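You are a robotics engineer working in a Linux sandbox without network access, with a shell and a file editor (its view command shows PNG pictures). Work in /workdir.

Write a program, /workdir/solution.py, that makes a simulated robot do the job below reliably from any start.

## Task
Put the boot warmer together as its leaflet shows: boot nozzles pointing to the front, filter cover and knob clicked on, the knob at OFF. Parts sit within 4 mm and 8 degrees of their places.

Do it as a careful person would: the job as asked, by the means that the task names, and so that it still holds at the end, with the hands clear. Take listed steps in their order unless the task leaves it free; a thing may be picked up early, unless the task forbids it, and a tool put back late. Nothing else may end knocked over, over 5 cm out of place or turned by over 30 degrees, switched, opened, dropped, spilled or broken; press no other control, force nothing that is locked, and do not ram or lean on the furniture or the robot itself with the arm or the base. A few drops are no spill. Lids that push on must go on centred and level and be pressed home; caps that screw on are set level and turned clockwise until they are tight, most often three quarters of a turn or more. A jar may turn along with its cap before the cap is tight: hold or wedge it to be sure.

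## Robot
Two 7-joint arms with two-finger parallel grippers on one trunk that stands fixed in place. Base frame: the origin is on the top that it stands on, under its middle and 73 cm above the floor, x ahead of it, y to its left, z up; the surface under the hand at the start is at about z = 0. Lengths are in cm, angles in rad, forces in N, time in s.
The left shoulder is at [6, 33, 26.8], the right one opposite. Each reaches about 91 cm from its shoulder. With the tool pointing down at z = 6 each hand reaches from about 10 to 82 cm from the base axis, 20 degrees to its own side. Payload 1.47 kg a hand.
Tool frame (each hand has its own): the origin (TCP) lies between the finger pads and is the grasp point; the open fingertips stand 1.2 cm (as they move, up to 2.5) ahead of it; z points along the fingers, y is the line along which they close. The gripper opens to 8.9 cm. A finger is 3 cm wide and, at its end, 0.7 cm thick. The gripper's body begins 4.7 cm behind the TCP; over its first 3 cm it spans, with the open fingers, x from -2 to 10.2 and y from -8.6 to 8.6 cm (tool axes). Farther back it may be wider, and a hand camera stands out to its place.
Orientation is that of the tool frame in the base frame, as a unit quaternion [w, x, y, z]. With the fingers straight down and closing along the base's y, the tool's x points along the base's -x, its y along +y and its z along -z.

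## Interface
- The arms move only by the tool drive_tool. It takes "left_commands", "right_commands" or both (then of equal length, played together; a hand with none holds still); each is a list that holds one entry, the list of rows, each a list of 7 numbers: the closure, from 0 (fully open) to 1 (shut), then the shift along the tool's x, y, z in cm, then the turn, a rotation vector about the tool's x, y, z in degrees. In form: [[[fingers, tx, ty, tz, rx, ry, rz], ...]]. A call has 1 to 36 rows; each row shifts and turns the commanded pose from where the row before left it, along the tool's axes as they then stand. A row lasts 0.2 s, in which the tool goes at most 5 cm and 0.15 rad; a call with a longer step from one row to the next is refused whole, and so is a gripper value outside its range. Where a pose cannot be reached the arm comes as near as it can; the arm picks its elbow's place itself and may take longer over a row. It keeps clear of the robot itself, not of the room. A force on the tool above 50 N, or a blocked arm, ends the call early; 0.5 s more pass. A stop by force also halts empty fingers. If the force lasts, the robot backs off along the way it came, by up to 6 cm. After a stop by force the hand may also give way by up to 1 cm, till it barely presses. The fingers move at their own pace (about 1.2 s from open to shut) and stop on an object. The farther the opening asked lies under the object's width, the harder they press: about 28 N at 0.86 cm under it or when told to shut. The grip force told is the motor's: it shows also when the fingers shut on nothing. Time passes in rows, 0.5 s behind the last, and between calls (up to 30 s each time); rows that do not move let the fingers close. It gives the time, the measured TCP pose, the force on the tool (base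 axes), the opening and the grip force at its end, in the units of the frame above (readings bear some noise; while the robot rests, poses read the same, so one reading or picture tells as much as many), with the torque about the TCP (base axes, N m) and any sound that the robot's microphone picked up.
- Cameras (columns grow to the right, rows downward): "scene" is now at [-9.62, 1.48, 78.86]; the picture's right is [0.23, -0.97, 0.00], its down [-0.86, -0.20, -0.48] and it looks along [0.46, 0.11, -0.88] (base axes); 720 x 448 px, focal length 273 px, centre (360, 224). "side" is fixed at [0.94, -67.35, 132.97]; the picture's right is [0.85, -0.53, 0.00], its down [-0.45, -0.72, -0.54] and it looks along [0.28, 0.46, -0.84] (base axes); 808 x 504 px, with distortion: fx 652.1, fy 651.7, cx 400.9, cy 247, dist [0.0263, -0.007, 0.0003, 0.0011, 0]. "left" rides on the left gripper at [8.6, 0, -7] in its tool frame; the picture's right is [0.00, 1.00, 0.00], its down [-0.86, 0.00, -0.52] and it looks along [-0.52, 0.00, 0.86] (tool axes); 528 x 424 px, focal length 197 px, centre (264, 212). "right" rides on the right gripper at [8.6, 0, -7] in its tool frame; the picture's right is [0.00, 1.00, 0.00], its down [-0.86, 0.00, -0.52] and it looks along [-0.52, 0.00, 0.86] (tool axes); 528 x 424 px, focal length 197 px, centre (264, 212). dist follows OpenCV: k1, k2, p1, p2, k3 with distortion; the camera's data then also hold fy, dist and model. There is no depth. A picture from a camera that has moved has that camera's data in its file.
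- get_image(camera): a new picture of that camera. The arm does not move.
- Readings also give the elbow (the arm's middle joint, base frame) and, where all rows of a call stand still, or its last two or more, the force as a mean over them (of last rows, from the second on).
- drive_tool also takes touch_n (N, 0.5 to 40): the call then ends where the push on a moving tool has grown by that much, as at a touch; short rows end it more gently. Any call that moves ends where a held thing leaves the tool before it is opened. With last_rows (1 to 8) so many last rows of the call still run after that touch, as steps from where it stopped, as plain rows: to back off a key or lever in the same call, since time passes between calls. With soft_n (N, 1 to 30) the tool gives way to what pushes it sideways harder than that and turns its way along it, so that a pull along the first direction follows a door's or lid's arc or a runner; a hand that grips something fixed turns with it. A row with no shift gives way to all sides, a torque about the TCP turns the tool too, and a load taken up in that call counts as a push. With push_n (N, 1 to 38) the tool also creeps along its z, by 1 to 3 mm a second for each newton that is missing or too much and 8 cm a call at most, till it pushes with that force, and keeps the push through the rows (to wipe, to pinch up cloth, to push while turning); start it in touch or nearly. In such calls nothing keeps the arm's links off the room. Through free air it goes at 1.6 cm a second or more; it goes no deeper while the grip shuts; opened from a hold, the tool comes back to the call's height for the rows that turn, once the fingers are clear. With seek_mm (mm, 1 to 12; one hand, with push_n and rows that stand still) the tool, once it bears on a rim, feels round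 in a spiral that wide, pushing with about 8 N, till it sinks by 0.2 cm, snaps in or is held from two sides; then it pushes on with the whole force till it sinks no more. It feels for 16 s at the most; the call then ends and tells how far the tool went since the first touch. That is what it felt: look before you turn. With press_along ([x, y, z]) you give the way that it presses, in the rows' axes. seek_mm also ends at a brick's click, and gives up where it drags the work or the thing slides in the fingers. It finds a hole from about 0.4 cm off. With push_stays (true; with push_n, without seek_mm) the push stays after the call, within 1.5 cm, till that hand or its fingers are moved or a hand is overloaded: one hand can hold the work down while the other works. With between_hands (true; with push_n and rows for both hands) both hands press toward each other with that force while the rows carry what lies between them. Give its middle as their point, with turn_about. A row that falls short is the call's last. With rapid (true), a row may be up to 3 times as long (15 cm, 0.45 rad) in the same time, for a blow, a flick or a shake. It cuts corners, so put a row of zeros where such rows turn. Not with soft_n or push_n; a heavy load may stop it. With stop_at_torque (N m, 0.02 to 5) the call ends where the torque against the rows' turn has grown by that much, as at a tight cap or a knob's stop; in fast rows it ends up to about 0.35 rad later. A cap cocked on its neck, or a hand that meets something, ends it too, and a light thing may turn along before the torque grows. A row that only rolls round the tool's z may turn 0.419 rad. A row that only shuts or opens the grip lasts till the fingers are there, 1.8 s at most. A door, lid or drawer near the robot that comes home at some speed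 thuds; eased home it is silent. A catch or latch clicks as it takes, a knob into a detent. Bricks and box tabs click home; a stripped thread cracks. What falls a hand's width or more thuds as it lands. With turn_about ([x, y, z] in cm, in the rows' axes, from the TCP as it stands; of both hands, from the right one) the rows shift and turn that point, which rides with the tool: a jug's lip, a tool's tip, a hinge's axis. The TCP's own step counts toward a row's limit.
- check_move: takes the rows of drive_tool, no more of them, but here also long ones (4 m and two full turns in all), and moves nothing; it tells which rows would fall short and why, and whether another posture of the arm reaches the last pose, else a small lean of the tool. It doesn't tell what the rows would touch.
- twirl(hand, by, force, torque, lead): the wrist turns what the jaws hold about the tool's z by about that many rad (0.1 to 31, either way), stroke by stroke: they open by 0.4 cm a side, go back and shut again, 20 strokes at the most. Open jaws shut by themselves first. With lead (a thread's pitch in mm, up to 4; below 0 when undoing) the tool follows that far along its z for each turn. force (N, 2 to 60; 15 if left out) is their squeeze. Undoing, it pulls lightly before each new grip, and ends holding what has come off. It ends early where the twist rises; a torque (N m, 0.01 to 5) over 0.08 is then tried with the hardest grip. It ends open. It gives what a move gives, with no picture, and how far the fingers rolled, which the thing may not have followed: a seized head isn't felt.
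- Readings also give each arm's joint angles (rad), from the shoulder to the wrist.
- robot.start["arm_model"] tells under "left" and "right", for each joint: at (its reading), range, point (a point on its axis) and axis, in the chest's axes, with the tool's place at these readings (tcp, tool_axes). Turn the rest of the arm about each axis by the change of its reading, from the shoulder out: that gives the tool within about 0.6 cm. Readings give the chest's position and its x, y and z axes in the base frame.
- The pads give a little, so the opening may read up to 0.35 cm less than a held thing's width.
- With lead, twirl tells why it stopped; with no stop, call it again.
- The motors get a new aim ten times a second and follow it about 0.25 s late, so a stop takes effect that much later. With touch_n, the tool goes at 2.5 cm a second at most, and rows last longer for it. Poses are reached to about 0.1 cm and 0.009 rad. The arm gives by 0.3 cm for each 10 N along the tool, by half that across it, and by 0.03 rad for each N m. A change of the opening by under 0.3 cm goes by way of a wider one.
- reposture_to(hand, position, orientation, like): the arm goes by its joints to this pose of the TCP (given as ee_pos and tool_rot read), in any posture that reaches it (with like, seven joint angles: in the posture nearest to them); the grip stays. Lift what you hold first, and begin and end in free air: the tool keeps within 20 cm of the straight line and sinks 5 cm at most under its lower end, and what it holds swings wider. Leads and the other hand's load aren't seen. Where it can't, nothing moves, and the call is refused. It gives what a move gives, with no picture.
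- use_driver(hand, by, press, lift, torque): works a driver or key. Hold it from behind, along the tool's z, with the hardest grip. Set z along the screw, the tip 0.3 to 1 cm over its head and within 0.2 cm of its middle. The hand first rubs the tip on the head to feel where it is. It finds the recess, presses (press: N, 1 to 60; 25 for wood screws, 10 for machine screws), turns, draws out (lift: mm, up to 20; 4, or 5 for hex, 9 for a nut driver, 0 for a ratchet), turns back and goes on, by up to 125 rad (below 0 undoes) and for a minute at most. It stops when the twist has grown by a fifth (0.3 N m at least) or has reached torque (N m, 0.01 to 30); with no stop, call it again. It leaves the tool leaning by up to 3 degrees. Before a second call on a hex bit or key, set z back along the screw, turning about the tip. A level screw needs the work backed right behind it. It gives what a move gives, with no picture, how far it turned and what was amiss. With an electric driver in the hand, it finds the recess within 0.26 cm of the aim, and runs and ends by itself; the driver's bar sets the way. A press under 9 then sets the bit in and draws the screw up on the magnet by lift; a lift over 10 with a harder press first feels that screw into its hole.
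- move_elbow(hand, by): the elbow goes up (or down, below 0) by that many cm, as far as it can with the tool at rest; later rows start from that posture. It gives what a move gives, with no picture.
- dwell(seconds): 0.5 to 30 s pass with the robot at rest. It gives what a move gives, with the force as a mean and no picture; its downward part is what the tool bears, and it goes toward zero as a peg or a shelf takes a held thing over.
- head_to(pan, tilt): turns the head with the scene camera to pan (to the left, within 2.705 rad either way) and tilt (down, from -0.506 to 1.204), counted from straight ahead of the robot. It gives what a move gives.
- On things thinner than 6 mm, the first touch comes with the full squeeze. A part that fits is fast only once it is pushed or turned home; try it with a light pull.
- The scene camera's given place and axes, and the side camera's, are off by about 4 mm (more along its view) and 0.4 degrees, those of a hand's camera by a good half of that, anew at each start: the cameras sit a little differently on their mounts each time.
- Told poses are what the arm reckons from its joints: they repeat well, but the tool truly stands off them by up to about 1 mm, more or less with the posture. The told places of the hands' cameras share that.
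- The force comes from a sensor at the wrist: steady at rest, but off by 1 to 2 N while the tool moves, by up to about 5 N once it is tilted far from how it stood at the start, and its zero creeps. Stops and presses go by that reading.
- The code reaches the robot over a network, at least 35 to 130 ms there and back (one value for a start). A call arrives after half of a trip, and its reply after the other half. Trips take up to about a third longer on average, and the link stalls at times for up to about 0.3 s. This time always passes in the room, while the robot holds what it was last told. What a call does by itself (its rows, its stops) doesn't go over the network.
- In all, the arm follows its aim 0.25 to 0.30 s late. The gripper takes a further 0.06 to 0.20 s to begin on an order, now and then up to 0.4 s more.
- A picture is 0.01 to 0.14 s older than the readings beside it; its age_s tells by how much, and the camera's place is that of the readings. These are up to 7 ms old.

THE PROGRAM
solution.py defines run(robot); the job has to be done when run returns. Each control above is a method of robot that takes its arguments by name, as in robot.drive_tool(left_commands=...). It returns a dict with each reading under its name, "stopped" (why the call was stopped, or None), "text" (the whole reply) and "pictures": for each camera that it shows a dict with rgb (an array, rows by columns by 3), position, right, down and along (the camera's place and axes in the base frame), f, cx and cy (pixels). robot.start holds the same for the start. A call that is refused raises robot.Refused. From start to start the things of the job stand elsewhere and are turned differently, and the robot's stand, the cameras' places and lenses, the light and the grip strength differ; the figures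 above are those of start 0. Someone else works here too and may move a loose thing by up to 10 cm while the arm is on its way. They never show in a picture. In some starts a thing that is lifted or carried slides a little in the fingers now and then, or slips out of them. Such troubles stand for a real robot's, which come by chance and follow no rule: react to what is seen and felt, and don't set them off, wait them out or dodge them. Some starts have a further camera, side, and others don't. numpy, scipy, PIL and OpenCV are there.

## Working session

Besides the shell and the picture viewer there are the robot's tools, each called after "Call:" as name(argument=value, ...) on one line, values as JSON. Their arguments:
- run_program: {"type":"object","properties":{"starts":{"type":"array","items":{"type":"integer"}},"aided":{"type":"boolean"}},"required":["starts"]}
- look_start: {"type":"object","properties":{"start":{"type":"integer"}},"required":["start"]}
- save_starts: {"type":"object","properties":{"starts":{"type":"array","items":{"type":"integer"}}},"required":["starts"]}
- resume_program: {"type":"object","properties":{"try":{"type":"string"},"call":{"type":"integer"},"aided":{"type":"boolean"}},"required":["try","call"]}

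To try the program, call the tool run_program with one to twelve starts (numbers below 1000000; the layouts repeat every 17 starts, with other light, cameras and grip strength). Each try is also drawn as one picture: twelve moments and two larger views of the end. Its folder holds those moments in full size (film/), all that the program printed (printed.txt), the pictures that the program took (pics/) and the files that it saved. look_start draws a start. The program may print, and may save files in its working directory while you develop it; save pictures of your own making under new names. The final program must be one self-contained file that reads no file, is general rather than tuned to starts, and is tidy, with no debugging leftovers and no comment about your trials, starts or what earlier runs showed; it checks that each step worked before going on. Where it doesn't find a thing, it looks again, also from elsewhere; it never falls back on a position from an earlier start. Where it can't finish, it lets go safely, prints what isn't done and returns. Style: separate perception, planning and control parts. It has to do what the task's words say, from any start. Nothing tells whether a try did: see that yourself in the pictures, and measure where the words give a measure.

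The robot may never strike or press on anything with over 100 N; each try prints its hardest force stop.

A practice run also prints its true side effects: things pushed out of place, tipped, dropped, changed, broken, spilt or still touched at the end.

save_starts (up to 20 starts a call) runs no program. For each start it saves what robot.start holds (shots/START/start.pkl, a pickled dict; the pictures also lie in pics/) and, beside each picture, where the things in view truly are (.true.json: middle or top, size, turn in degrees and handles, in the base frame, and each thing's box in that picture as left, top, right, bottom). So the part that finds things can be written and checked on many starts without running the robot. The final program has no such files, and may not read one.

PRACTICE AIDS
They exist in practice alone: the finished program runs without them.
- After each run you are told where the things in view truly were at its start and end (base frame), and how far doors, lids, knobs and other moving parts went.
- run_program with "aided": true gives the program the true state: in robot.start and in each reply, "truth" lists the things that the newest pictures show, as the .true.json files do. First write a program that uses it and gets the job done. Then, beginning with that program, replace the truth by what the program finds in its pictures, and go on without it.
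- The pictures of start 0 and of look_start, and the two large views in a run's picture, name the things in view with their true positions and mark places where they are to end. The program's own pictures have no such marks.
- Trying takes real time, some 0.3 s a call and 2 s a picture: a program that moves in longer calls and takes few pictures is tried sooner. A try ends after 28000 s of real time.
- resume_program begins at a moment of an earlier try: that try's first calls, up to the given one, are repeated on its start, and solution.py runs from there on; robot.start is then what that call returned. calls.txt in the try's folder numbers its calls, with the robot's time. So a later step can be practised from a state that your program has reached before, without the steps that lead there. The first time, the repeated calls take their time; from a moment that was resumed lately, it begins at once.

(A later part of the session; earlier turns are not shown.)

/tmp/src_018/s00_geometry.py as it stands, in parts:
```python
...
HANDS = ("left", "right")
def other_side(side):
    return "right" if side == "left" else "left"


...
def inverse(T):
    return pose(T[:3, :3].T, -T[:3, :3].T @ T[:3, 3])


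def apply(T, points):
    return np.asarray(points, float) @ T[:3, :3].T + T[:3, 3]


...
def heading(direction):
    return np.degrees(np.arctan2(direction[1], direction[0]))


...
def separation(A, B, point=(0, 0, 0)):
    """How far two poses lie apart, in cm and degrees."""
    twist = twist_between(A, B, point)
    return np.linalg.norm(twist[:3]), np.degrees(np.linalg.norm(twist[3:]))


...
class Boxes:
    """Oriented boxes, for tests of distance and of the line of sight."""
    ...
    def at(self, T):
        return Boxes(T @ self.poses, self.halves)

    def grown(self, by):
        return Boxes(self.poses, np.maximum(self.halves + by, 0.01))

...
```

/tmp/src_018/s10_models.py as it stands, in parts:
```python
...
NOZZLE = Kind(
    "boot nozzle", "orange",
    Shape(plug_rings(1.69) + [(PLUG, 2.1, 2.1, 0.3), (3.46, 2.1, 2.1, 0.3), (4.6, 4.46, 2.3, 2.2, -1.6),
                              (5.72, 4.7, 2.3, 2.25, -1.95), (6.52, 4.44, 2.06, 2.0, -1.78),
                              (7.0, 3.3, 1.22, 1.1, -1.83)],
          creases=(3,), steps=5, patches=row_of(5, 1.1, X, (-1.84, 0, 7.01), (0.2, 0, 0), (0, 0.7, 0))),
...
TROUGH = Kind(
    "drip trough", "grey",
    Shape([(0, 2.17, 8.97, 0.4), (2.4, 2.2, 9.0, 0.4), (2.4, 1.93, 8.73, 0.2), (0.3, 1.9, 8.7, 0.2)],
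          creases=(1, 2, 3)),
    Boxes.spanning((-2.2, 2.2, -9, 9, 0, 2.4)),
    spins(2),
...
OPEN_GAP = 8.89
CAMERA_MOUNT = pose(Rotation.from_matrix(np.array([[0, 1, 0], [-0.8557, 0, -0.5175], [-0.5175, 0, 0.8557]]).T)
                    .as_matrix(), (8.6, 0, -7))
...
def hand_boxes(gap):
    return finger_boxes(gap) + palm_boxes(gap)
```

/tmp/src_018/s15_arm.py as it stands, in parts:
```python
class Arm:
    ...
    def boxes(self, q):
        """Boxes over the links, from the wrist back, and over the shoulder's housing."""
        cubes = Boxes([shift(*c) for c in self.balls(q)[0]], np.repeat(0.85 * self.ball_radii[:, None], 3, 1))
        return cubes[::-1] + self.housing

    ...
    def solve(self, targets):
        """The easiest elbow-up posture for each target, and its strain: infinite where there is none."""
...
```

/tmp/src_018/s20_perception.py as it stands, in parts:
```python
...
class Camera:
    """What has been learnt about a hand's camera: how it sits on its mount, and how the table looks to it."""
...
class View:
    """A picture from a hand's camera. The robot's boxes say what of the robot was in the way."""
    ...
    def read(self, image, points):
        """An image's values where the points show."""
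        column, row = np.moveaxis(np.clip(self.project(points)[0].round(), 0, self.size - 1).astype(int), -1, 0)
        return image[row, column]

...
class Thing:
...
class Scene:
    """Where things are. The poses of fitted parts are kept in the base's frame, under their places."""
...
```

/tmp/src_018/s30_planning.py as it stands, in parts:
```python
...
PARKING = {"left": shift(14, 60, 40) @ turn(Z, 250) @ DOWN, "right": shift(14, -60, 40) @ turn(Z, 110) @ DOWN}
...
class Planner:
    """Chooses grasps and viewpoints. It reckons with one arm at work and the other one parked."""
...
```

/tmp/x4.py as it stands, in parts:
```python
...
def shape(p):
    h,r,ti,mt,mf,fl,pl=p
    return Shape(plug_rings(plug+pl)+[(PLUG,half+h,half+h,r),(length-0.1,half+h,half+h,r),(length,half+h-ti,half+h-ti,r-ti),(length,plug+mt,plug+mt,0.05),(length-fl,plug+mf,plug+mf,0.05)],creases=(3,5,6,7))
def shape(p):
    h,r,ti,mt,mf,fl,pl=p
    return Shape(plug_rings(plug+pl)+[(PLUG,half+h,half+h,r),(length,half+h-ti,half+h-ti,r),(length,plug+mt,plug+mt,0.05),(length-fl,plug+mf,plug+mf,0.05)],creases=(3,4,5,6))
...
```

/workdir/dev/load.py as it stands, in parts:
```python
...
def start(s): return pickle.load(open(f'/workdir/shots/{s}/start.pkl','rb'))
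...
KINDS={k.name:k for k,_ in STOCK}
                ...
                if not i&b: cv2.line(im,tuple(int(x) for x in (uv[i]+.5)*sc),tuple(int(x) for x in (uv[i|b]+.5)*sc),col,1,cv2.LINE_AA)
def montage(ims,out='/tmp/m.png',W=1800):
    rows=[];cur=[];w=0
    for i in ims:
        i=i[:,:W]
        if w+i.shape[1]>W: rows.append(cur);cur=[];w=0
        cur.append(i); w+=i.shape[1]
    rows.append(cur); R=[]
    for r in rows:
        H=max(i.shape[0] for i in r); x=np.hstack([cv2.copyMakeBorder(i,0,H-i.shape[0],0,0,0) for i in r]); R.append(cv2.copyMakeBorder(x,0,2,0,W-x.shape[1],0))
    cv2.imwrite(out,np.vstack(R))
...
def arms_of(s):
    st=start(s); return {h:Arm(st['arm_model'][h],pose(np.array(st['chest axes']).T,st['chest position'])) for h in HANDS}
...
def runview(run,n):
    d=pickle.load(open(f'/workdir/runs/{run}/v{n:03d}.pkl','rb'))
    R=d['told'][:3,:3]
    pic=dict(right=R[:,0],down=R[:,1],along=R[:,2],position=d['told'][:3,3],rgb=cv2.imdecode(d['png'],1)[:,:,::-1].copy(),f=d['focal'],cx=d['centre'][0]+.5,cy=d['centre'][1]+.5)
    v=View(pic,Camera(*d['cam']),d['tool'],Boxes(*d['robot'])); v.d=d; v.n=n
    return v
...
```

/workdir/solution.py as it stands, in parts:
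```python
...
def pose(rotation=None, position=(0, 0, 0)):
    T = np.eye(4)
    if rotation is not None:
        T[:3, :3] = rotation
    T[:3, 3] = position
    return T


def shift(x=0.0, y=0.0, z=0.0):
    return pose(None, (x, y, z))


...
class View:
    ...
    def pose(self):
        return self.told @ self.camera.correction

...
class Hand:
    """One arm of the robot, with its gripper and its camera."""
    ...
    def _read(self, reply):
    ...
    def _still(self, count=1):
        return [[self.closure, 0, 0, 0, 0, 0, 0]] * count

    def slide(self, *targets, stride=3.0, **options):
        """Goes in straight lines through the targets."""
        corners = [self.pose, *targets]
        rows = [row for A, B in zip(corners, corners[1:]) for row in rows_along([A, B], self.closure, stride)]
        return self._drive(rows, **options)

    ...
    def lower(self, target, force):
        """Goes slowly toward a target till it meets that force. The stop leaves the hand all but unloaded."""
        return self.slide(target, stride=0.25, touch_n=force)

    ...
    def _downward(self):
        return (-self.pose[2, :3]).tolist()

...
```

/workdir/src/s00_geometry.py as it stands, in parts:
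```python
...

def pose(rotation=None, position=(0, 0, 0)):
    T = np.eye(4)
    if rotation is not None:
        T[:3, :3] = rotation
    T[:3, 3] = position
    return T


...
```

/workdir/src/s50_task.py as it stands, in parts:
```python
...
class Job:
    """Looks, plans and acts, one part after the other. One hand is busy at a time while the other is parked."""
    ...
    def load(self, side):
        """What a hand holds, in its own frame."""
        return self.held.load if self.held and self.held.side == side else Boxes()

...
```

```bash
cd /workdir && cat > dev/pics.py <<'E'
"""pics.py RUN            list;   pics.py RUN n n n [sc=]   montage of a clean run's pictures"""
import sys,glob,json,os,cv2,numpy as np
run=sys.argv[1]; D=f'/workdir/runs/{run}'
times={int(l.split()[0]):l.split()[1] for l in open(D+'/calls.txt') if l[0].isdigit()}
files={int(os.path.basename(f)[:3]):f for f in sorted(glob.glob(D+'/pics/*.png')) if not os.path.basename(f).startswith('000')}
opts=dict(a.split('=') for a in sys.argv[2:] if '=' in a); ns=[int(a) for a in sys.argv[2:] if '=' not in a]
if not ns:
    lo,hi=float(opts.get('t0',0)),float(opts.get('t1',1e9)); out=[]
    for n,f in files.items():
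        j=json.load(open(f[:-3]+'json')); R=np.array([j['right'],j['down'],j['along']]).T
        M=np.array([[0,1,0],[-0.8557,0,-0.5175],[-0.5175,0,0.8557]]).T; Rt=R@M.T; p=np.array(j['position'])-Rt@[8.6,0,-7]
        if lo<=float(times[n])<=hi: out.append(f"{n}{f.split('_')[-1][0]} t{float(times[n]):.0f} ({p[0]:.1f},{p[1]:.1f},{p[2]:.1f}) s{np.degrees(np.arccos(np.clip(-Rt[2,2],-1,1))):.0f}")
    print(' | '.join(out))
else:
    sc=float(opts.get('sc',1)); g=float(opts.get('gain',1)); ims=[]
    for n in ns:
        im=cv2.resize(np.clip(cv2.imread(files[n])*g,0,255).astype(np.uint8),None,fx=sc,fy=sc,interpolation=cv2.INTER_CUBIC); cv2.putText(im,f'{n} t{times[n]}',(4,16),0,0.6,(0,255,255),2); ims.append(im)
    k=max(1,int(1600//ims[0].shape[1])); ims+=[ims[0]*0]*(-len(ims)%k)
    cv2.imwrite('/tmp/m.png',np.vstack([np.hstack(ims[i:i+k]) for i in range(0,len(ims),k)]))
E
python dev/pics.py 019_start170 t0=380 t1=800
```

```text
Traceback (most recent call last):
  File "/workdir/dev/pics.py", line 12, in <module>
    if lo<=float(times[n])<=hi: out.append(f"{n}{f.split('_')[-1][0]} t{float(times[n]):.0f} ({p[0]:.1f},{p[1]:.1f},{p[2]:.1f}) s{np.degrees(np.arccos(np.clip(-Rt[2,2],-1,1))):.0f}")
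                 ~~~~~^^^
KeyError: 714
```

```bash
cd /workdir && sed -i "s/^times={\(.*\)}$/import collections; times=collections.defaultdict(lambda:'9999',{\1})/" dev/pics.py && python dev/pics.py 019_start170 t0=380 t1=800; head -3 runs/019_start170/calls.txt; grep -n get_image runs/019_start170/calls.txt | head -2
```

```text
219r t384 (41.0,-3.3,27.3) s0 | 226l t394 (52.1,31.8,22.5) s0 | 228l t398 (52.1,31.8,16.3) s0 | 236l t410 (40.9,7.1,30.1) s0 | 243l t421 (41.2,7.5,35.9) s2 | 245l t430 (37.1,52.2,22.6) s20 | 247l t432 (38.5,57.4,22.7) s20 | 249l t435 (33.2,58.8,22.7) s20 | 254l t444 (38.9,66.9,11.2) s45 | 256l t448 (37.8,63.2,7.4) s45 | 266l t463 (41.2,-1.8,29.4) s45 | 268l t466 (41.3,-1.9,29.5) s46 | 273r t476 (41.2,-12.3,31.6) s58 | 284l t493 (41.1,5.9,31.9) s46 | 286l t495 (37.4,-3.1,40.5) s20 | 288l t500 (40.7,-2.2,40.9) s6 | 290l t504 (43.0,0.2,40.5) s20 | 296r t529 (39.9,-36.9,18.6) s0 | 298r t530 (39.9,-36.9,12.4) s1 | 306r t545 (41.1,7.3,34.8) s1 | 313r t569 (40.9,7.2,40.6) s0 | 318l t580 (36.2,41.0,18.7) s0 | 320l t598 (36.1,41.0,12.5) s0 | 329l t614 (41.2,-3.2,34.9) s0 | 337l t629 (41.2,-3.3,34.8) s0 | 339l t633 (41.3,-3.2,34.7) s0 | 341r t636 (41.1,-17.9,41.7) s58 | 350l t650 (41.3,-3.2,34.6) s0 | 352l t657 (41.3,-3.2,34.7) s1 | 354r t658 (41.1,-18.0,41.7) s58 | 365l t689 (59.7,34.2,9.3) s1 | 370l t700 (59.9,34.0,17.6) s0 | 375r t721 (37.7,-1.4,43.7) s20 | 377r t724 (40.2,-3.8,44.0) s6 | 380r t730 (41.1,-7.1,43.7) s20 | 386l t758 (56.9,33.9,17.5) s15 | 388l t761 (58.5,34.1,11.5) s15 | 396l t775 (41.1,-3.2,35.3) s15 | 405l t790 (41.1,-3.3,35.3) s13 | 407l t795 (41.1,-3.2,35.4) s13 | 409r t797 (41.1,-18.0,41.8) s58
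1 2.2 s reposture_to
2 4.4 s reposture_to
3 6.5 s reposture_to
5:5 8.6 s get_image
7:7 10.5 s get_image
```

```bash
cd /workdir && python dev/pics.py 019_start170 273 284 313 329 337 341
```

```text
(no output)
```

View /tmp/m.png

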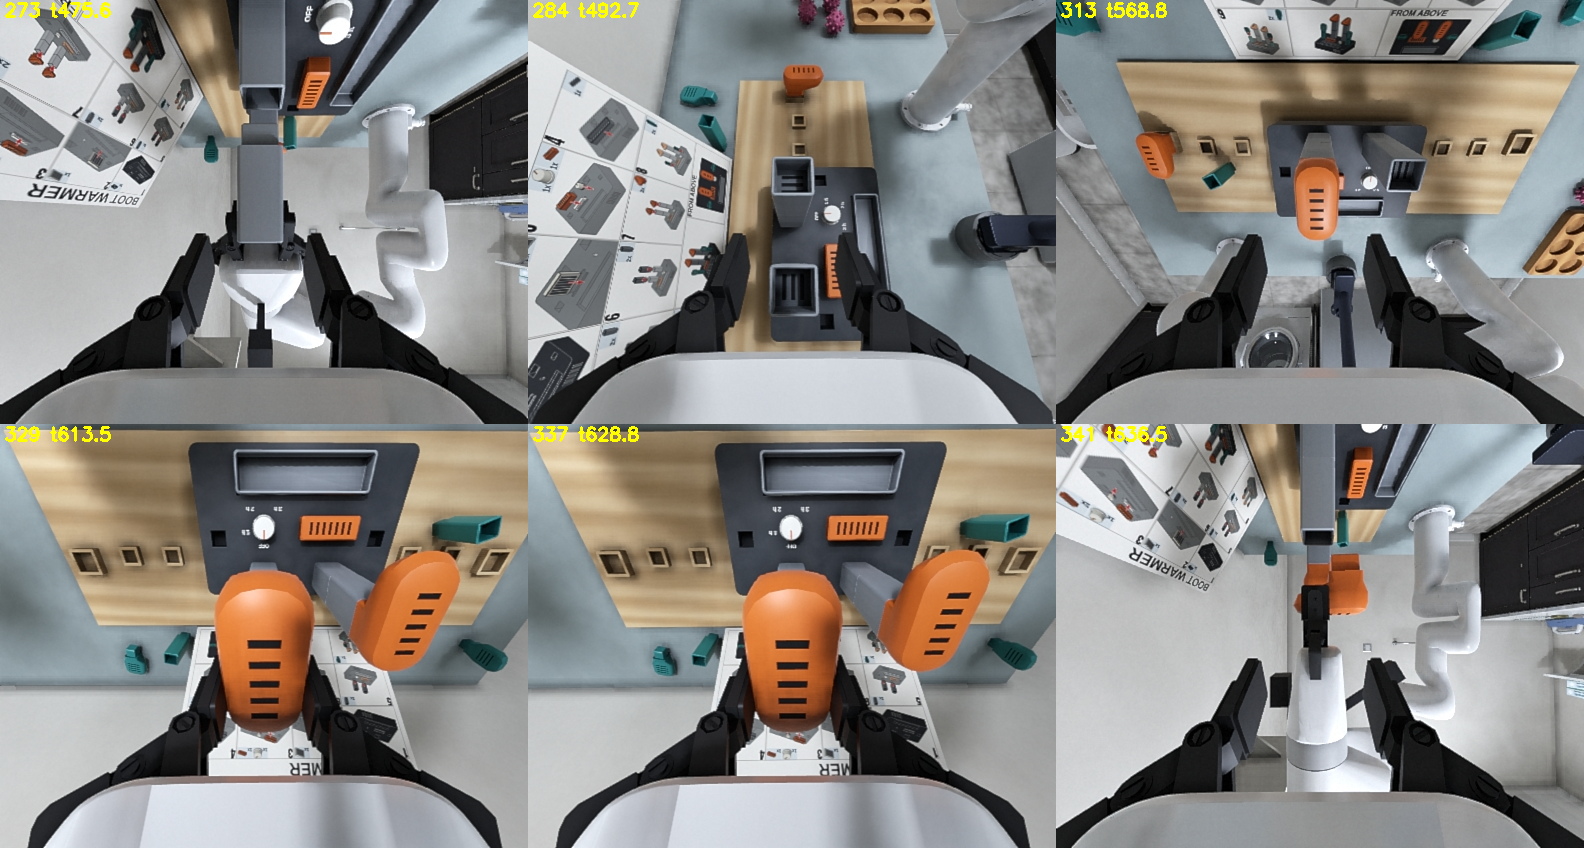

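```bash
cd /workdir && sed -n 329,366p runs/019_start170/calls.txt | awk '{printf "%s %s %s | ", $1,$2,substr($4,1,5)}'; cat build.sh; cat > /tmp/diag.py <<'E'

def run(robot):
    np.set_printoptions(precision=2, suppress=True, linewidth=200)
    print([k for k in robot.start])
    print([(t['name'], t['centre'], t['yaw'], t['tilt']) for t in robot.start.get('truth', []) if 'boot' in t['name']])
    h = Hand(robot, 'left'); h.closure = 1.0
    def say(w, s):
        r = robot.get_image(camera='left')
        print(w, h.pose[:3, 3], h.force, h.gap, (s or '')[:120], [(t['centre'], t['yaw'], t['tilt']) for t in r.get('truth', []) if 'nozzle' in t['name']])
    home = shift(z=-5.2) @ h.pose
    print(home)
    say('slide', h.slide(shift(z=2.9) @ home, stride=0.5, touch_n=5))
    say('lower', h.lower(shift(z=-0.6) @ home, 5))
    say('lower', h.lower(shift(z=-0.9) @ home, 10))
    r = robot.drive_tool(left_commands=[h._still(6)], push_n=10, press_along=h._downward(), seek_mm=4); h._read(r); print(r['text'][-600:])
    say('seek', r['stopped'])
E
cat src/s0*.py src/s1*.py src/s40*.py /tmp/diag.py > solution.py
```

```text
329 613.5 get_i | 330 615.9 repos | 331 617.5 repos | 332 620.4 repos | 333 622.5 repos | 334 622.6 get_i | 335 625.6 repos | 336 625.7 get_i | 337 628.8 repos | 338 628.9 get_i | 339 633.0 repos | 340 635.7 repos | 341 636.5 drive | 342 638.1 repos | 343 639.6 repos | 344 639.7 get_i | 345 641.8 drive | 346 641.9 get_i | 347 646.2 drive | 348 648.1 drive | 349 649.0 drive | 350 650.4 drive | 351 653.3 drive | 352 656.7 repos | 353 658.0 drive | 354 658.1 get_i | 355 659.8 drive | 356 661.6 drive | 357 663.4 drive | 358 665.0 drive | 359 682.2 drive | 360 683.4 drive | 361 684.3 drive | 362 684.4 get_i | 363 686.1 drive | 364 686.2 get_i | 365 689.0 repos |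 366 689.1 get_i | #!/bin/bash
cd /workdir
if [ "$1" = final ]; then cat src/s*.py > solution.py; else cat src/s*.py dev/debug.py > solution.py; fi
python -m py_compile solution.py && rm -rf __pycache__; wc -l solution.py
```

Call:
resume_program(try="019_start170", call=329, aided=true)

```text
start 170: the program ran to its end; ended at 639 s after 8 calls; force stops 0; side effects: bd head0 is still touched; picture: runs/021_start170/film.png
truly, at the start (base frame, cm): boot tube middle [35.2, 55.4, 2.1], turned 162.0 degrees; boot tube middle [46.5, -18.3, 6.6], turned 61.0 degrees; boot tube middle [52.1, 31.8, 6.6], turned -54.0 degrees; boot tube middle [46.8, -32.4, 6.6], turned -164.0 degrees; boot nozzle middle [38.0, 41.0, 4.7], turned -90.0 degrees; glove tube middle [34.1, 28.6, 6.0], turned 112.0 degrees; glove paddle middle [32.8, 21.3, 6.0], turned -61.0 degrees; boot nozzle middle [38.0, -37.0, 4.7], turned -90.0 degrees; glove tube middle [57.8, -22.5, 4.8], turned 78.0 degrees; glove paddle middle [64.7, -36.8, 1.3], turned -103.0 degrees; air filter middle [27.4, 36.5, 3.7], turned -90.0 degrees; drip trough middle [22.5, -26.5, 2.4], turned -34.0 degrees; filter cover middle [27.4, 25.0, 2.3], turned -90.0 degrees; timer knob middle [26.7, -39.2, 2.2], turned -65.0 degrees; boot warmer base middle [34.4, 2.0, 5.3], turned -90.0 degrees; boot warmer board middle [37.9, 2.0, 1.4], turned -90.0 degrees
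truly, at the end (base frame, cm): boot tube middle [41.0, -3.2, 20.0], turned 1.0 degrees; boot tube middle [41.0, 7.2, 11.4], turned 90.0 degrees; boot tube middle [41.0, 7.3, 20.0], turned -90.0 degrees; boot tube middle [41.0, -3.2, 11.4], turned -89.0 degrees; boot nozzle middle [61.8, 33.9, 3.5], turned -90.0 degrees; glove tube middle [34.1, 28.6, 6.0], turned 112.0 degrees; glove paddle middle [59.9, 48.0, 4.8], turned -1.0 degrees; boot nozzle middle [39.0, 7.2, 26.7], turned -90.0 degrees; glove tube middle [57.8, -22.5, 4.8], turned 78.0 degrees; glove paddle middle [64.7, -36.8, 1.3], turned -103.0 degrees; air filter middle [34.0, 6.2, 7.3], turned -90.0 degrees; drip trough middle [27.6, 2.0, 8.4], turned 90.0 degrees; filter cover middle [33.9, 6.2, 9.3], turned -90.0 degrees; timer knob middle [33.9, -3.2, 9.2], turned -89.0 degrees; boot warmer leaflet middle [64.7, 2.0, 13.3], turned -90.0 degrees; boot warmer board middle [37.9, 2.0, 1.4], turned -90.0 degrees
['stopped', 'text', 'time', 'left_ee_pos', 'left_tool_rot', 'left_wrist_force', 'left_wrist_torque', 'left_finger_gap', 'left_gripper_force', 'left_joint angles', 'left_elbow', 'right_ee_pos', 'right_tool_rot', 'right_wrist_force', 'right_wrist_torque', 'right_finger_gap', 'right_gripper_force', 'right_joint angles', 'right_elbow', 'chest position', 'chest axes', 'taken', 'truth', 'pictures', 'arm_model']
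[('boot tube', [41.0, -3.2, 20.0], 1.0, 0), ('boot tube', [41.0, 7.2, 11.4], 90.0, 0), ('boot tube', [41.0, 7.3, 20.0], -90.0, 0), ('boot tube', [41.0, -3.2, 11.4], -89.0, 0), ('boot nozzle', [61.6, 34.0, 3.5], -90.0, 0), ('boot nozzle', [39.0, 7.2, 26.7], -90.0, 0), ('boot warmer leaflet', [64.7, 2.0, 13.3], -90.0, 0)]
[[ 1.    0.   -0.01 59.95]
 [ 0.   -1.    0.01 33.98]
 [-0.01 -0.01 -1.   12.27]
 [ 0.    0.    0.    1.  ]]
slide [59.84 33.99 15.1 ] [ 0.  -0.3 -0.2] 0.0  [([61.6, 34.0, 3.5], -90.0, 0), ([39.0, 7.2, 26.7], -90.0, 0)]
lower [59.99 34.   11.83] [ 0.2 -0.3  0.1] 0.0  [([61.6, 34.0, 3.5], -90.0, 0), ([39.0, 7.2, 26.7], -90.0, 0)]
lower [60.02 33.98 11.29] [ 0.2 -0.2 -0.1] 0.0  [([61.6, 34.0, 3.5], -90.0, 0), ([39.0, 7.2, 26.7], -90.0, 0)]
.12, 51.99]
right_ee_pos: [14.01, -60.04, 39.97]
right_tool_rot: [0.0, 0.819, -0.574, -0.002]
right_wrist_force: [0.5, -0.3, 0.0]
right_mean force: [0.26, -0.17, 0.05]
right_wrist_torque: [0.06, 0.08, 0.01]
right_finger_gap: 5.95
right_gripper_force: 0.1
right_joint angles: [-1.234, -0.62, -0.03, 2.094, -0.019, 1.669, -0.038]
right_elbow: [1.69, -21.01, 53.71]
left joints allow a turn about the tool's z of: [3.665, -3.665]
the left tool went since the first touch: [-0.3, -0.34, 0.0]
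chest position: [0.01, 0.02, 26.8]
chest axes: [[1.0, 0.0, 0.0002], [0.0, 1.0, 0.0001], [-0.0002, -0.0001, 1.0]]
seek [59.9  33.64  9.45] [-0.9  1.4  7.4] 0.0  [([61.8, 33.9, 3.5], -90.0, 6), ([39.0, 7.2, 26.7], -90.0, 0)]
```

```bash
cd /workdir && python - <<'E'
s=open('dev/pics.py').read()
a=s.index('import collections'); b=s.index('opts=')
s=s[:a]+"""calls=[l.split() for l in open(D+'/calls.txt') if 'get_image' in l]
fs=[f for f in sorted(glob.glob(D+'/pics/*.png')) if not os.path.basename(f).startswith('000')]
times={int(c[0]):c[1] for c in calls}; files={int(c[0]):f for c,f in zip(calls,fs)}
"""+s[b:]
open('dev/pics.py','w').write(s)
E
grep -c get_image runs/019_start170/calls.txt; ls runs/019_start170/pics/*.png | grep -v /000 | wc -l;  python dev/pics.py 019_start170 t0=470 t1=640; sed -n 286,326p runs/019_start170/calls.txt | awk '{printf "%s %s %s | ", $1,$2,substr($4,1,5)}'
```

```text
168
168
276r t479 (40.9,7.2,40.6) s0 | 281l t487 (36.2,41.0,18.7) s0 | 283l t489 (36.1,41.0,12.5) s0 | 291l t504 (41.2,-3.2,34.9) s0 | 298l t530 (41.2,-3.3,34.8) s0 | 300l t531 (41.3,-3.2,34.7) s0 | 302r t534 (41.1,-17.9,41.7) s58 | 310l t564 (41.3,-3.2,34.6) s0 | 312l t566 (41.3,-3.2,34.7) s1 | 314r t569 (41.1,-18.0,41.7) s58 | 324l t606 (59.7,34.2,9.3) s1 | 329l t614 (59.9,34.0,17.6) s0 | 334r t623 (37.7,-1.4,43.7) s20 | 336r t626 (40.2,-3.8,44.0) s6 | 338r t629 (41.1,-7.1,43.7) s20 | 344l t640 (56.9,33.9,17.5) s15
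286 495.3 drive | 287 496.9 drive | 288 499.7 drive | 289 502.9 repos | 290 504.1 drive | 291 504.2 get_i | 292 506.8 drive | 293 508.5 drive | 294 510.2 drive | 295 527.4 drive | 296 528.6 drive | 297 529.4 drive | 298 529.5 get_i | 299 531.2 drive | 300 531.3 get_i | 301 534.0 repos | 302 534.1 get_i | 303 536.6 repos | 304 541.5 drive | 305 543.2 drive | 306 544.8 drive | 307 562.0 drive | 308 563.2 drive | 309 564.1 drive | 310 564.2 get_i | 311 565.9 drive | 312 566.0 get_i | 313 568.8 repos | 314 568.9 get_i | 315 571.4 repos | 316 576.2 drive | 317 577.9 drive | 318 579.6 drive | 319 596.8 drive | 320 598.0 drive | 321 600.0 drive | 322 603.4 repos | 323 605.6 drive | 324 605.7 get_i | 325 608.4 drive | 326 610.2 drive | 
```

Call:
resume_program(try="019_start170", call=291, aided=true)

```text
start 170: the program ran to its end; ended at 527 s after 8 calls; force stops 0; side effects: bd head0 is still touched; picture: runs/022_start170/film.png
truly, at the start (base frame, cm): boot tube middle [35.2, 55.4, 2.1], turned 162.0 degrees; boot tube middle [46.5, -18.3, 6.6], turned 61.0 degrees; boot tube middle [52.1, 31.8, 6.6], turned -54.0 degrees; boot tube middle [46.8, -32.4, 6.6], turned -164.0 degrees; boot nozzle middle [38.0, 41.0, 4.7], turned -90.0 degrees; glove tube middle [34.1, 28.6, 6.0], turned 112.0 degrees; glove paddle middle [32.8, 21.3, 6.0], turned -61.0 degrees; boot nozzle middle [38.0, -37.0, 4.7], turned -90.0 degrees; glove tube middle [57.8, -22.5, 4.8], turned 78.0 degrees; glove paddle middle [64.7, -36.8, 1.3], turned -103.0 degrees; air filter middle [27.4, 36.5, 3.7], turned -90.0 degrees; drip trough middle [22.5, -26.5, 2.4], turned -34.0 degrees; filter cover middle [27.4, 25.0, 2.3], turned -90.0 degrees; timer knob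 middle [26.7, -39.2, 2.2], turned -65.0 degrees; boot warmer base middle [34.4, 2.0, 5.3], turned -90.0 degrees; boot warmer board middle [37.9, 2.0, 1.4], turned -90.0 degrees
truly, at the end (base frame, cm): boot tube middle [40.8, -3.1, 20.1], turned 0.0 degrees; boot tube middle [41.0, 7.2, 11.4], turned 90.0 degrees; boot tube middle [40.9, 7.3, 20.0], turned -90.0 degrees; boot tube middle [40.9, -3.2, 11.4], turned -90.0 degrees; boot nozzle middle [39.4, -3.2, 28.9], turned 89.0 degrees; glove tube middle [34.1, 28.6, 6.0], turned 112.0 degrees; glove paddle middle [59.9, 48.0, 4.8], turned -1.0 degrees; boot nozzle middle [39.0, 7.2, 26.7], turned -90.0 degrees; glove tube middle [57.8, -22.5, 4.8], turned 78.0 degrees; glove paddle middle [64.7, -36.8, 1.3], turned -103.0 degrees; air filter middle [34.0, 6.2, 7.3], turned -90.0 degrees; drip trough middle [27.6, 2.0, 8.4], turned 90.0 degrees; filter cover middle [33.9, 6.2, 9.3], turned -90.0 degrees; timer knob middle [33.9, -3.2, 9.2], turned -89.0 degrees; boot warmer base middle [34.4, 2.0, 5.3], turned -90.0 degrees; boot warmer board middle [37.9, 2.0, 1.4], turned -90.0 degrees
['stopped', 'text', 'time', 'left_ee_pos', 'left_tool_rot', 'left_wrist_force', 'left_wrist_torque', 'left_finger_gap', 'left_gripper_force', 'left_joint angles', 'left_elbow', 'right_ee_pos', 'right_tool_rot', 'right_wrist_force', 'right_wrist_torque', 'right_finger_gap', 'right_gripper_force', 'right_joint angles', 'right_elbow', 'chest position', 'chest axes', 'taken', 'truth', 'pictures', 'arm_model']
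[('boot tube', [41.0, -3.2, 20.0], 0.0, 0), ('boot tube', [41.0, 7.2, 11.4], 90.0, 0), ('boot tube', [40.9, 7.3, 20.0], -90.0, 0), ('boot tube', [41.0, -3.2, 11.4], -90.0, 0), ('boot nozzle', [39.3, -3.2, 31.9], 90.0, 2), ('boot nozzle', [39.0, 7.2, 26.7], -90.0, 0), ('boot warmer base', [34.4, 2.0, 5.3], -90.0, 0), ('boot warmer board', [37.9, 2.0, 1.4], -90.0, 0)]
[[-1.   -0.   -0.   41.16]
 [-0.    1.   -0.   -3.24]
 [ 0.    0.   -1.   29.6 ]
 [ 0.    0.    0.    1.  ]]
slide [41.14 -3.24 32.56] [ 0.  -0.5 -0.2] 4.6  [([39.3, -3.2, 29.6], 90.0, 2), ([39.0, 7.2, 26.7], -90.0, 0)]
lower [41.19 -3.27 31.83] [ 0.1 -0.1  0.7] 4.6 stopped in row 6 (left hand): the force on the tool changed by as much as was asked; the commanded pose now lies on the  [([39.4, -3.3, 28.9], 90.0, 2), ([39.0, 7.2, 26.7], -90.0, 0)]
lower [41.17 -3.24 31.83] [ 0.1 -0.5  0.7] 4.6 stopped in row 5 (left hand): the force on the tool changed by as much as was asked; the commanded pose now lies on the  [([39.3, -3.3, 28.9], 90.0, 2), ([39.0, 7.2, 26.7], -90.0, 0)]
 [11.4, 27.6, 55.6]
right_ee_pos: [14.01, -60.03, 39.99]
right_tool_rot: [-0.001, 0.82, -0.573, 0.0]
right_wrist_force: [0.2, -0.1, 0.3]
right_mean force: [0.08, -0.26, 0.28]
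right_wrist_torque: [0.03, 0.03, 0.01]
right_finger_gap: 5.95
right_gripper_force: 0.1
right_joint angles: [-1.236, -0.62, -0.03, 2.094, -0.016, 1.669, -0.042]
right_elbow: [1.69, -21.01, 53.71]
left joints allow a turn about the tool's z of: [0.698, -5.411]
the left tool went since the first touch: [0.02, 0.02, 0.01]
chest position: [0.01, 0.02, 26.8]
chest axes: [[1.0, 0.0, 0.0001], [0.0, 1.0, 0.0], [-0.0001, 0.0, 1.0]]
seek [41.21 -3.23 31.82] [ 0.  -1.3  7.2] 4.6  [([39.4, -3.2, 28.9], 89.0, 2), ([39.0, 7.2, 26.7], -90.0, 0)]
```

```bash
cd /workdir && ./build.sh final; python dev/pics.py 019_start171 t0=560 t1=1130 | sed 's/ s0 / /g'
```

```text
2526 solution.py
312r t578 (35.3,4.5,20.3) s30 | 320r t593 (35.3,10.3,24.6) s31 | 322r t612 (41.1,13.8,23.2) s20 | 324r t615 (44.4,12.9,23.5) s6 | 326r t618 (46.8,10.4,23.1) s20 | 334l t651 (44.1,12.8,15.2) s15 | 336l t654 (45.2,14.1,8.9) s15 | 344l t668 (63.5,27.9,6.3) s15 | 346l t670 (63.4,27.7,6.5) s19 | 351l t678 (60.1,27.8,14.0) s17 | 354l t683 (58.6,25.9,22.0) s20 | 356l t685 (61.4,28.6,22.4) s6 | 359l t690 (61.9,31.6,22.0) s20 | 366r t719 (47.5,28.0,8.5) s60 | 368r t721 (53.0,28.0,5.2) s60 | 378r t739 (35.3,-21.8,20.7) s30 | 384r t750 (35.4,-27.0,25.2) s29 | 388l t758 (32.0,39.1,19.2) s15 | 390l t760 (30.9,38.4,14.0) s15 | 398l t776 (35.3,4.6,27.0) s15 | 405l t789 (35.5,7.1,32.6) s15 | 411r t798 (48.2,-21.8,21.3) s15 | 413r t800 (48.9,-20.5,15.2) s15 | 422r t815 (35.3,-20.9,28.0) s15 | 429r t839 (35.3,-20.9,28.1) s15 | 431r t841 (35.4,-21.0,28.0) s15 | 437l t852 (22.6,-13.0,32.4) s58 | 449r t887 (35.4,-21.0,28.0) s16 | 451r t888 (35.4,-21.0,28.0) s15 | 457l t901 (22.4,-12.9,32.4) s58 | 471r t943 (53.2,-57.9,12.4) s15 | 473r t944 (53.2,-57.8,13.0) s15 | 478r t952 (50.8,-56.5,20.7) s15 | 482r t959 (31.4,-20.3,33.9) s20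 | 486r t965 (34.4,-20.7,34.2) s6 | 490r t970 (35.2,-24.1,33.8) s20 | 493r t975 (53.8,-58.1,19.5) | 495r t976 (53.9,-58.1,13.9) s1 | 506r t998 (38.3,-20.8,27.5) s6 | 510r t1004 (41.5,-24.0,20.5) s20 | 512r t1007 (36.3,-25.3,20.5) s20 | 515r t1013 (49.5,-35.0,20.7) | 517r t1015 (49.5,-35.0,15.0) s1 | 525r t1029 (35.3,-20.3,27.0) | 527r t1031 (35.3,-19.8,26.9) s6 | 529r t1032 (35.3,-19.8,27.0) s4 | 535l t1046 (22.4,-12.8,32.3) s58 | 547r t1081 (35.3,-20.1,27.0) s2 | 549r t1083 (35.3,-20.1,27.0) s1 | 555l t1093 (22.5,-12.8,32.4) s58 | 567r t1129 (35.4,-20.0,27.1) s1
```

```bash
cd /workdir && python dev/pics.py 019_start171 378 384 422 429 437 457 482 486 490 sc=0.95 gain=1.3
```

```text
(no output)
```

View /tmp/m.png

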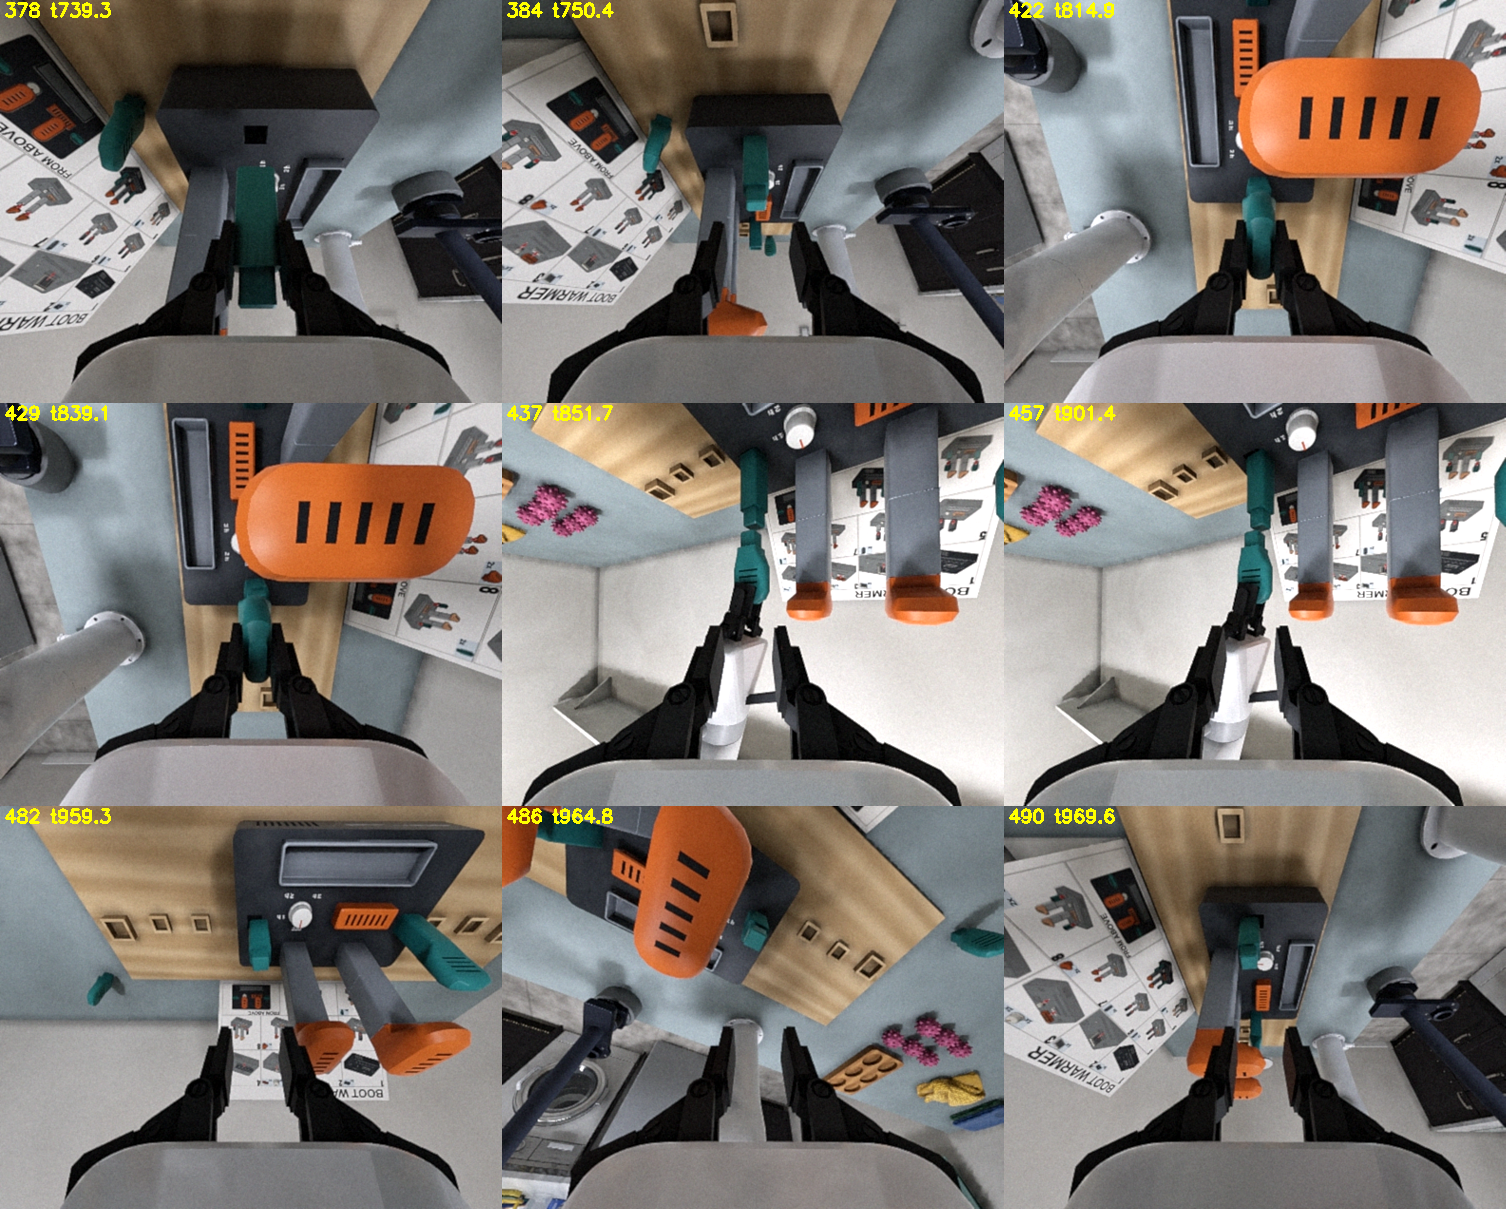

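```bash
cd /workdir && cat >> dev/load.py <<'E'
class Clean:
    """Views of a run without logging, by call number."""
    def __init__(self,run):
        D=f'/workdir/runs/{run}'; calls=[l.split() for l in open(D+'/calls.txt') if 'get_image' in l]
        fs=[f for f in sorted(glob.glob(D+'/pics/*.png')) if not os.path.basename(f).startswith('000')]
        self.files={int(c[0]):f for c,f in zip(calls,fs)}; self.arms=arms_of(0); self.cams={h:Camera() for h in HANDS}; self.planner=Planner(self.arms)
    def told(self,n):
        j=json.load(open(self.files[n][:-3]+'json')); return j,pose(Rotation.from_matrix(np.array([j['right'],j['down'],j['along']]).T).as_matrix(),j['position'])@inverse(CAMERA_MOUNT)
    def view(self,n,gap=OPEN_GAP,other=None):
        j,T=self.told(n); side=self.files[n].split('_')[-1][:-4]; o=other_side(side); arm=self.arms[side]
        q=arm.solve(T[None])[0][0]; own=arm.boxes(q)[5:]+hand_boxes(gap)[:12].grown(0.1).at(T)
        oT,og=other or (PARKING[o],OPEN_GAP); oq=self.arms[o].solve(oT[None])[0][0]
        v=View(dict(j,rgb=cv2.imread(self.files[n])[:,:,::-1].copy()),self.cams[side],T,own+self.arms[o].boxes(oq)+hand_boxes(og).at(oT)); v.n=n; v.side=side
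        return v
    def survey(self,search=True):
        me=self; first=list(self.files)[:24]
        class J(Job):
            def __init__(s): s.cameras=me.cams; s.scene=None; s.seen=[]
            def views_from(s,side,poses):
                out=[me.view(n) for T in poses for n in first if me.files[n].endswith(side+'.png') and separation(me.told(n)[1],T)[0]<1.5]; s.seen+=out
                return out
            def search(s,*a):
                if search: Job.search(s,*a)
        j=J(); j.survey(); self.scene,self.views=j.scene,j.seen
        return j.scene
    def cached(self,run):
        f=f'/tmp/clean_{run}.pkl'
        if os.path.exists(f):
            c,s=pickle.load(open(f,'rb'))
            for h in HANDS: self.cams[h].correction,self.cams[h].table=c[h]
            self.scene=Scene(s[0],s[1],s[2],Boxes(*s[3]),Boxes(*s[4]),[Thing(KINDS[n],T) for n,T in s[5]])
        else:
            s=self.survey(); pickle.dump(({h:(c.correction,c.table) for h,c in self.cams.items()},(s.base,s.board,s.leaflet,(s.table.poses,s.table.halves),(s.clutter.poses,s.clutter.halves),[(t.kind.name,t.pose) for t in s.loose])),open(f,'wb'))
        return self
def clean(run): return Clean(run).cached(run)
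def describe(kind,T): return f"{kind.name} {apply(T,kind.shape.middle).round(1)} yaw {heading(T[:3,0]):.0f} z {T[:3,2].round(2)}"
E
cat > /tmp/t2.py <<'E'
exec(open('/workdir/dev/load.py').read())
for run in sys.argv[1:]:
    c=clean(run); print(run,[describe(t.kind,t.pose) for t in c.scene.loose if t.kind in (NOZZLE,TROUGH)],len(c.scene.loose))
E
export OMP_NUM_THREADS=1; (python /tmp/t2.py 019_start170 019_start171 & python /tmp/t2.py 019_start186; wait); python dev/pics.py 019_start186 t0=190 t1=400
```

```text
019_start186 ['boot nozzle [37.9 36.   4.7] yaw -0 z [0. 0. 1.]', 'boot nozzle [ 38.  -41.9   4.7] yaw 0 z [-0. -0.  1.]', 'drip trough [ 19.1 -35.5   2.2] yaw -3 z [ 1.   -0.09  0.01]'] 12
019_start170 ['drip trough [ 22.6 -26.7   2.4] yaw 56 z [0.01 0.02 1.  ]', 'boot nozzle [37.9 41.   4.7] yaw 0 z [ 0. -0.  1.]', 'boot nozzle [ 38.  -37.    4.7] yaw 0 z [-0. -0.  1.]'] 13
019_start171 ['boot nozzle [37.9 30.9  4.7] yaw 0 z [-0. -0.  1.]', 'boot nozzle [ 37.9 -47.    4.7] yaw -0 z [0. 0. 1.]', 'drip trough [ 21.5 -38.6   2.4] yaw 123 z [ 0. -0.  1.]'] 12
119r t194 (33.9,-8.2,15.1) s0 | 126r t204 (34.3,-8.2,22.1) s2 | 131r t236 (18.3,-48.7,12.3) s45 | 135r t241 (25.5,-32.4,28.6) s20 | 137r t242 (22.7,-36.2,22.7) s20 | 139r t243 (22.7,-42.7,28.6) s20 | 143r t279 (18.3,-49.3,12.2) s45 | 145r t281 (18.4,-45.8,8.8) s45 | 153r t295 (25.3,-33.0,28.6) s20 | 155r t297 (22.1,-38.7,22.7) s20 | 157r t298 (22.6,-43.3,28.6) s20 | 160r t331 (21.1,-25.2,35.4) s20 | 162r t333 (21.1,-31.7,29.5) s20 | 164r t334 (23.9,-35.5,35.4) s20 | 166r t345 (18.5,-22.2,35.5) s20 | 168r t346 (21.3,-24.9,35.4) s20 | 170r t348 (22.3,-28.8,35.4) s20 | 172r t364 (27.6,-60.0,35.1) s4 | 174r t365 (27.5,-38.0,35.1) s4 | 176r t367 (27.6,-15.9,35.1) s4 | 178r t370 (53.8,-18.9,34.0) s6 | 180r t372 (53.9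,-38.9,34.1) s6 | 182r t373 (53.8,-59.0,34.1) s6 | 185l t377 (27.5,60.1,35.1) s4 | 187l t379 (27.5,38.0,35.2) s4 | 189l t381 (27.5,16.0,35.2) s4 | 191l t382 (53.9,13.0,34.0) s6 | 193l t385 (53.9,32.9,34.1) s6 | 195l t387 (53.9,52.9,34.2) s6
```

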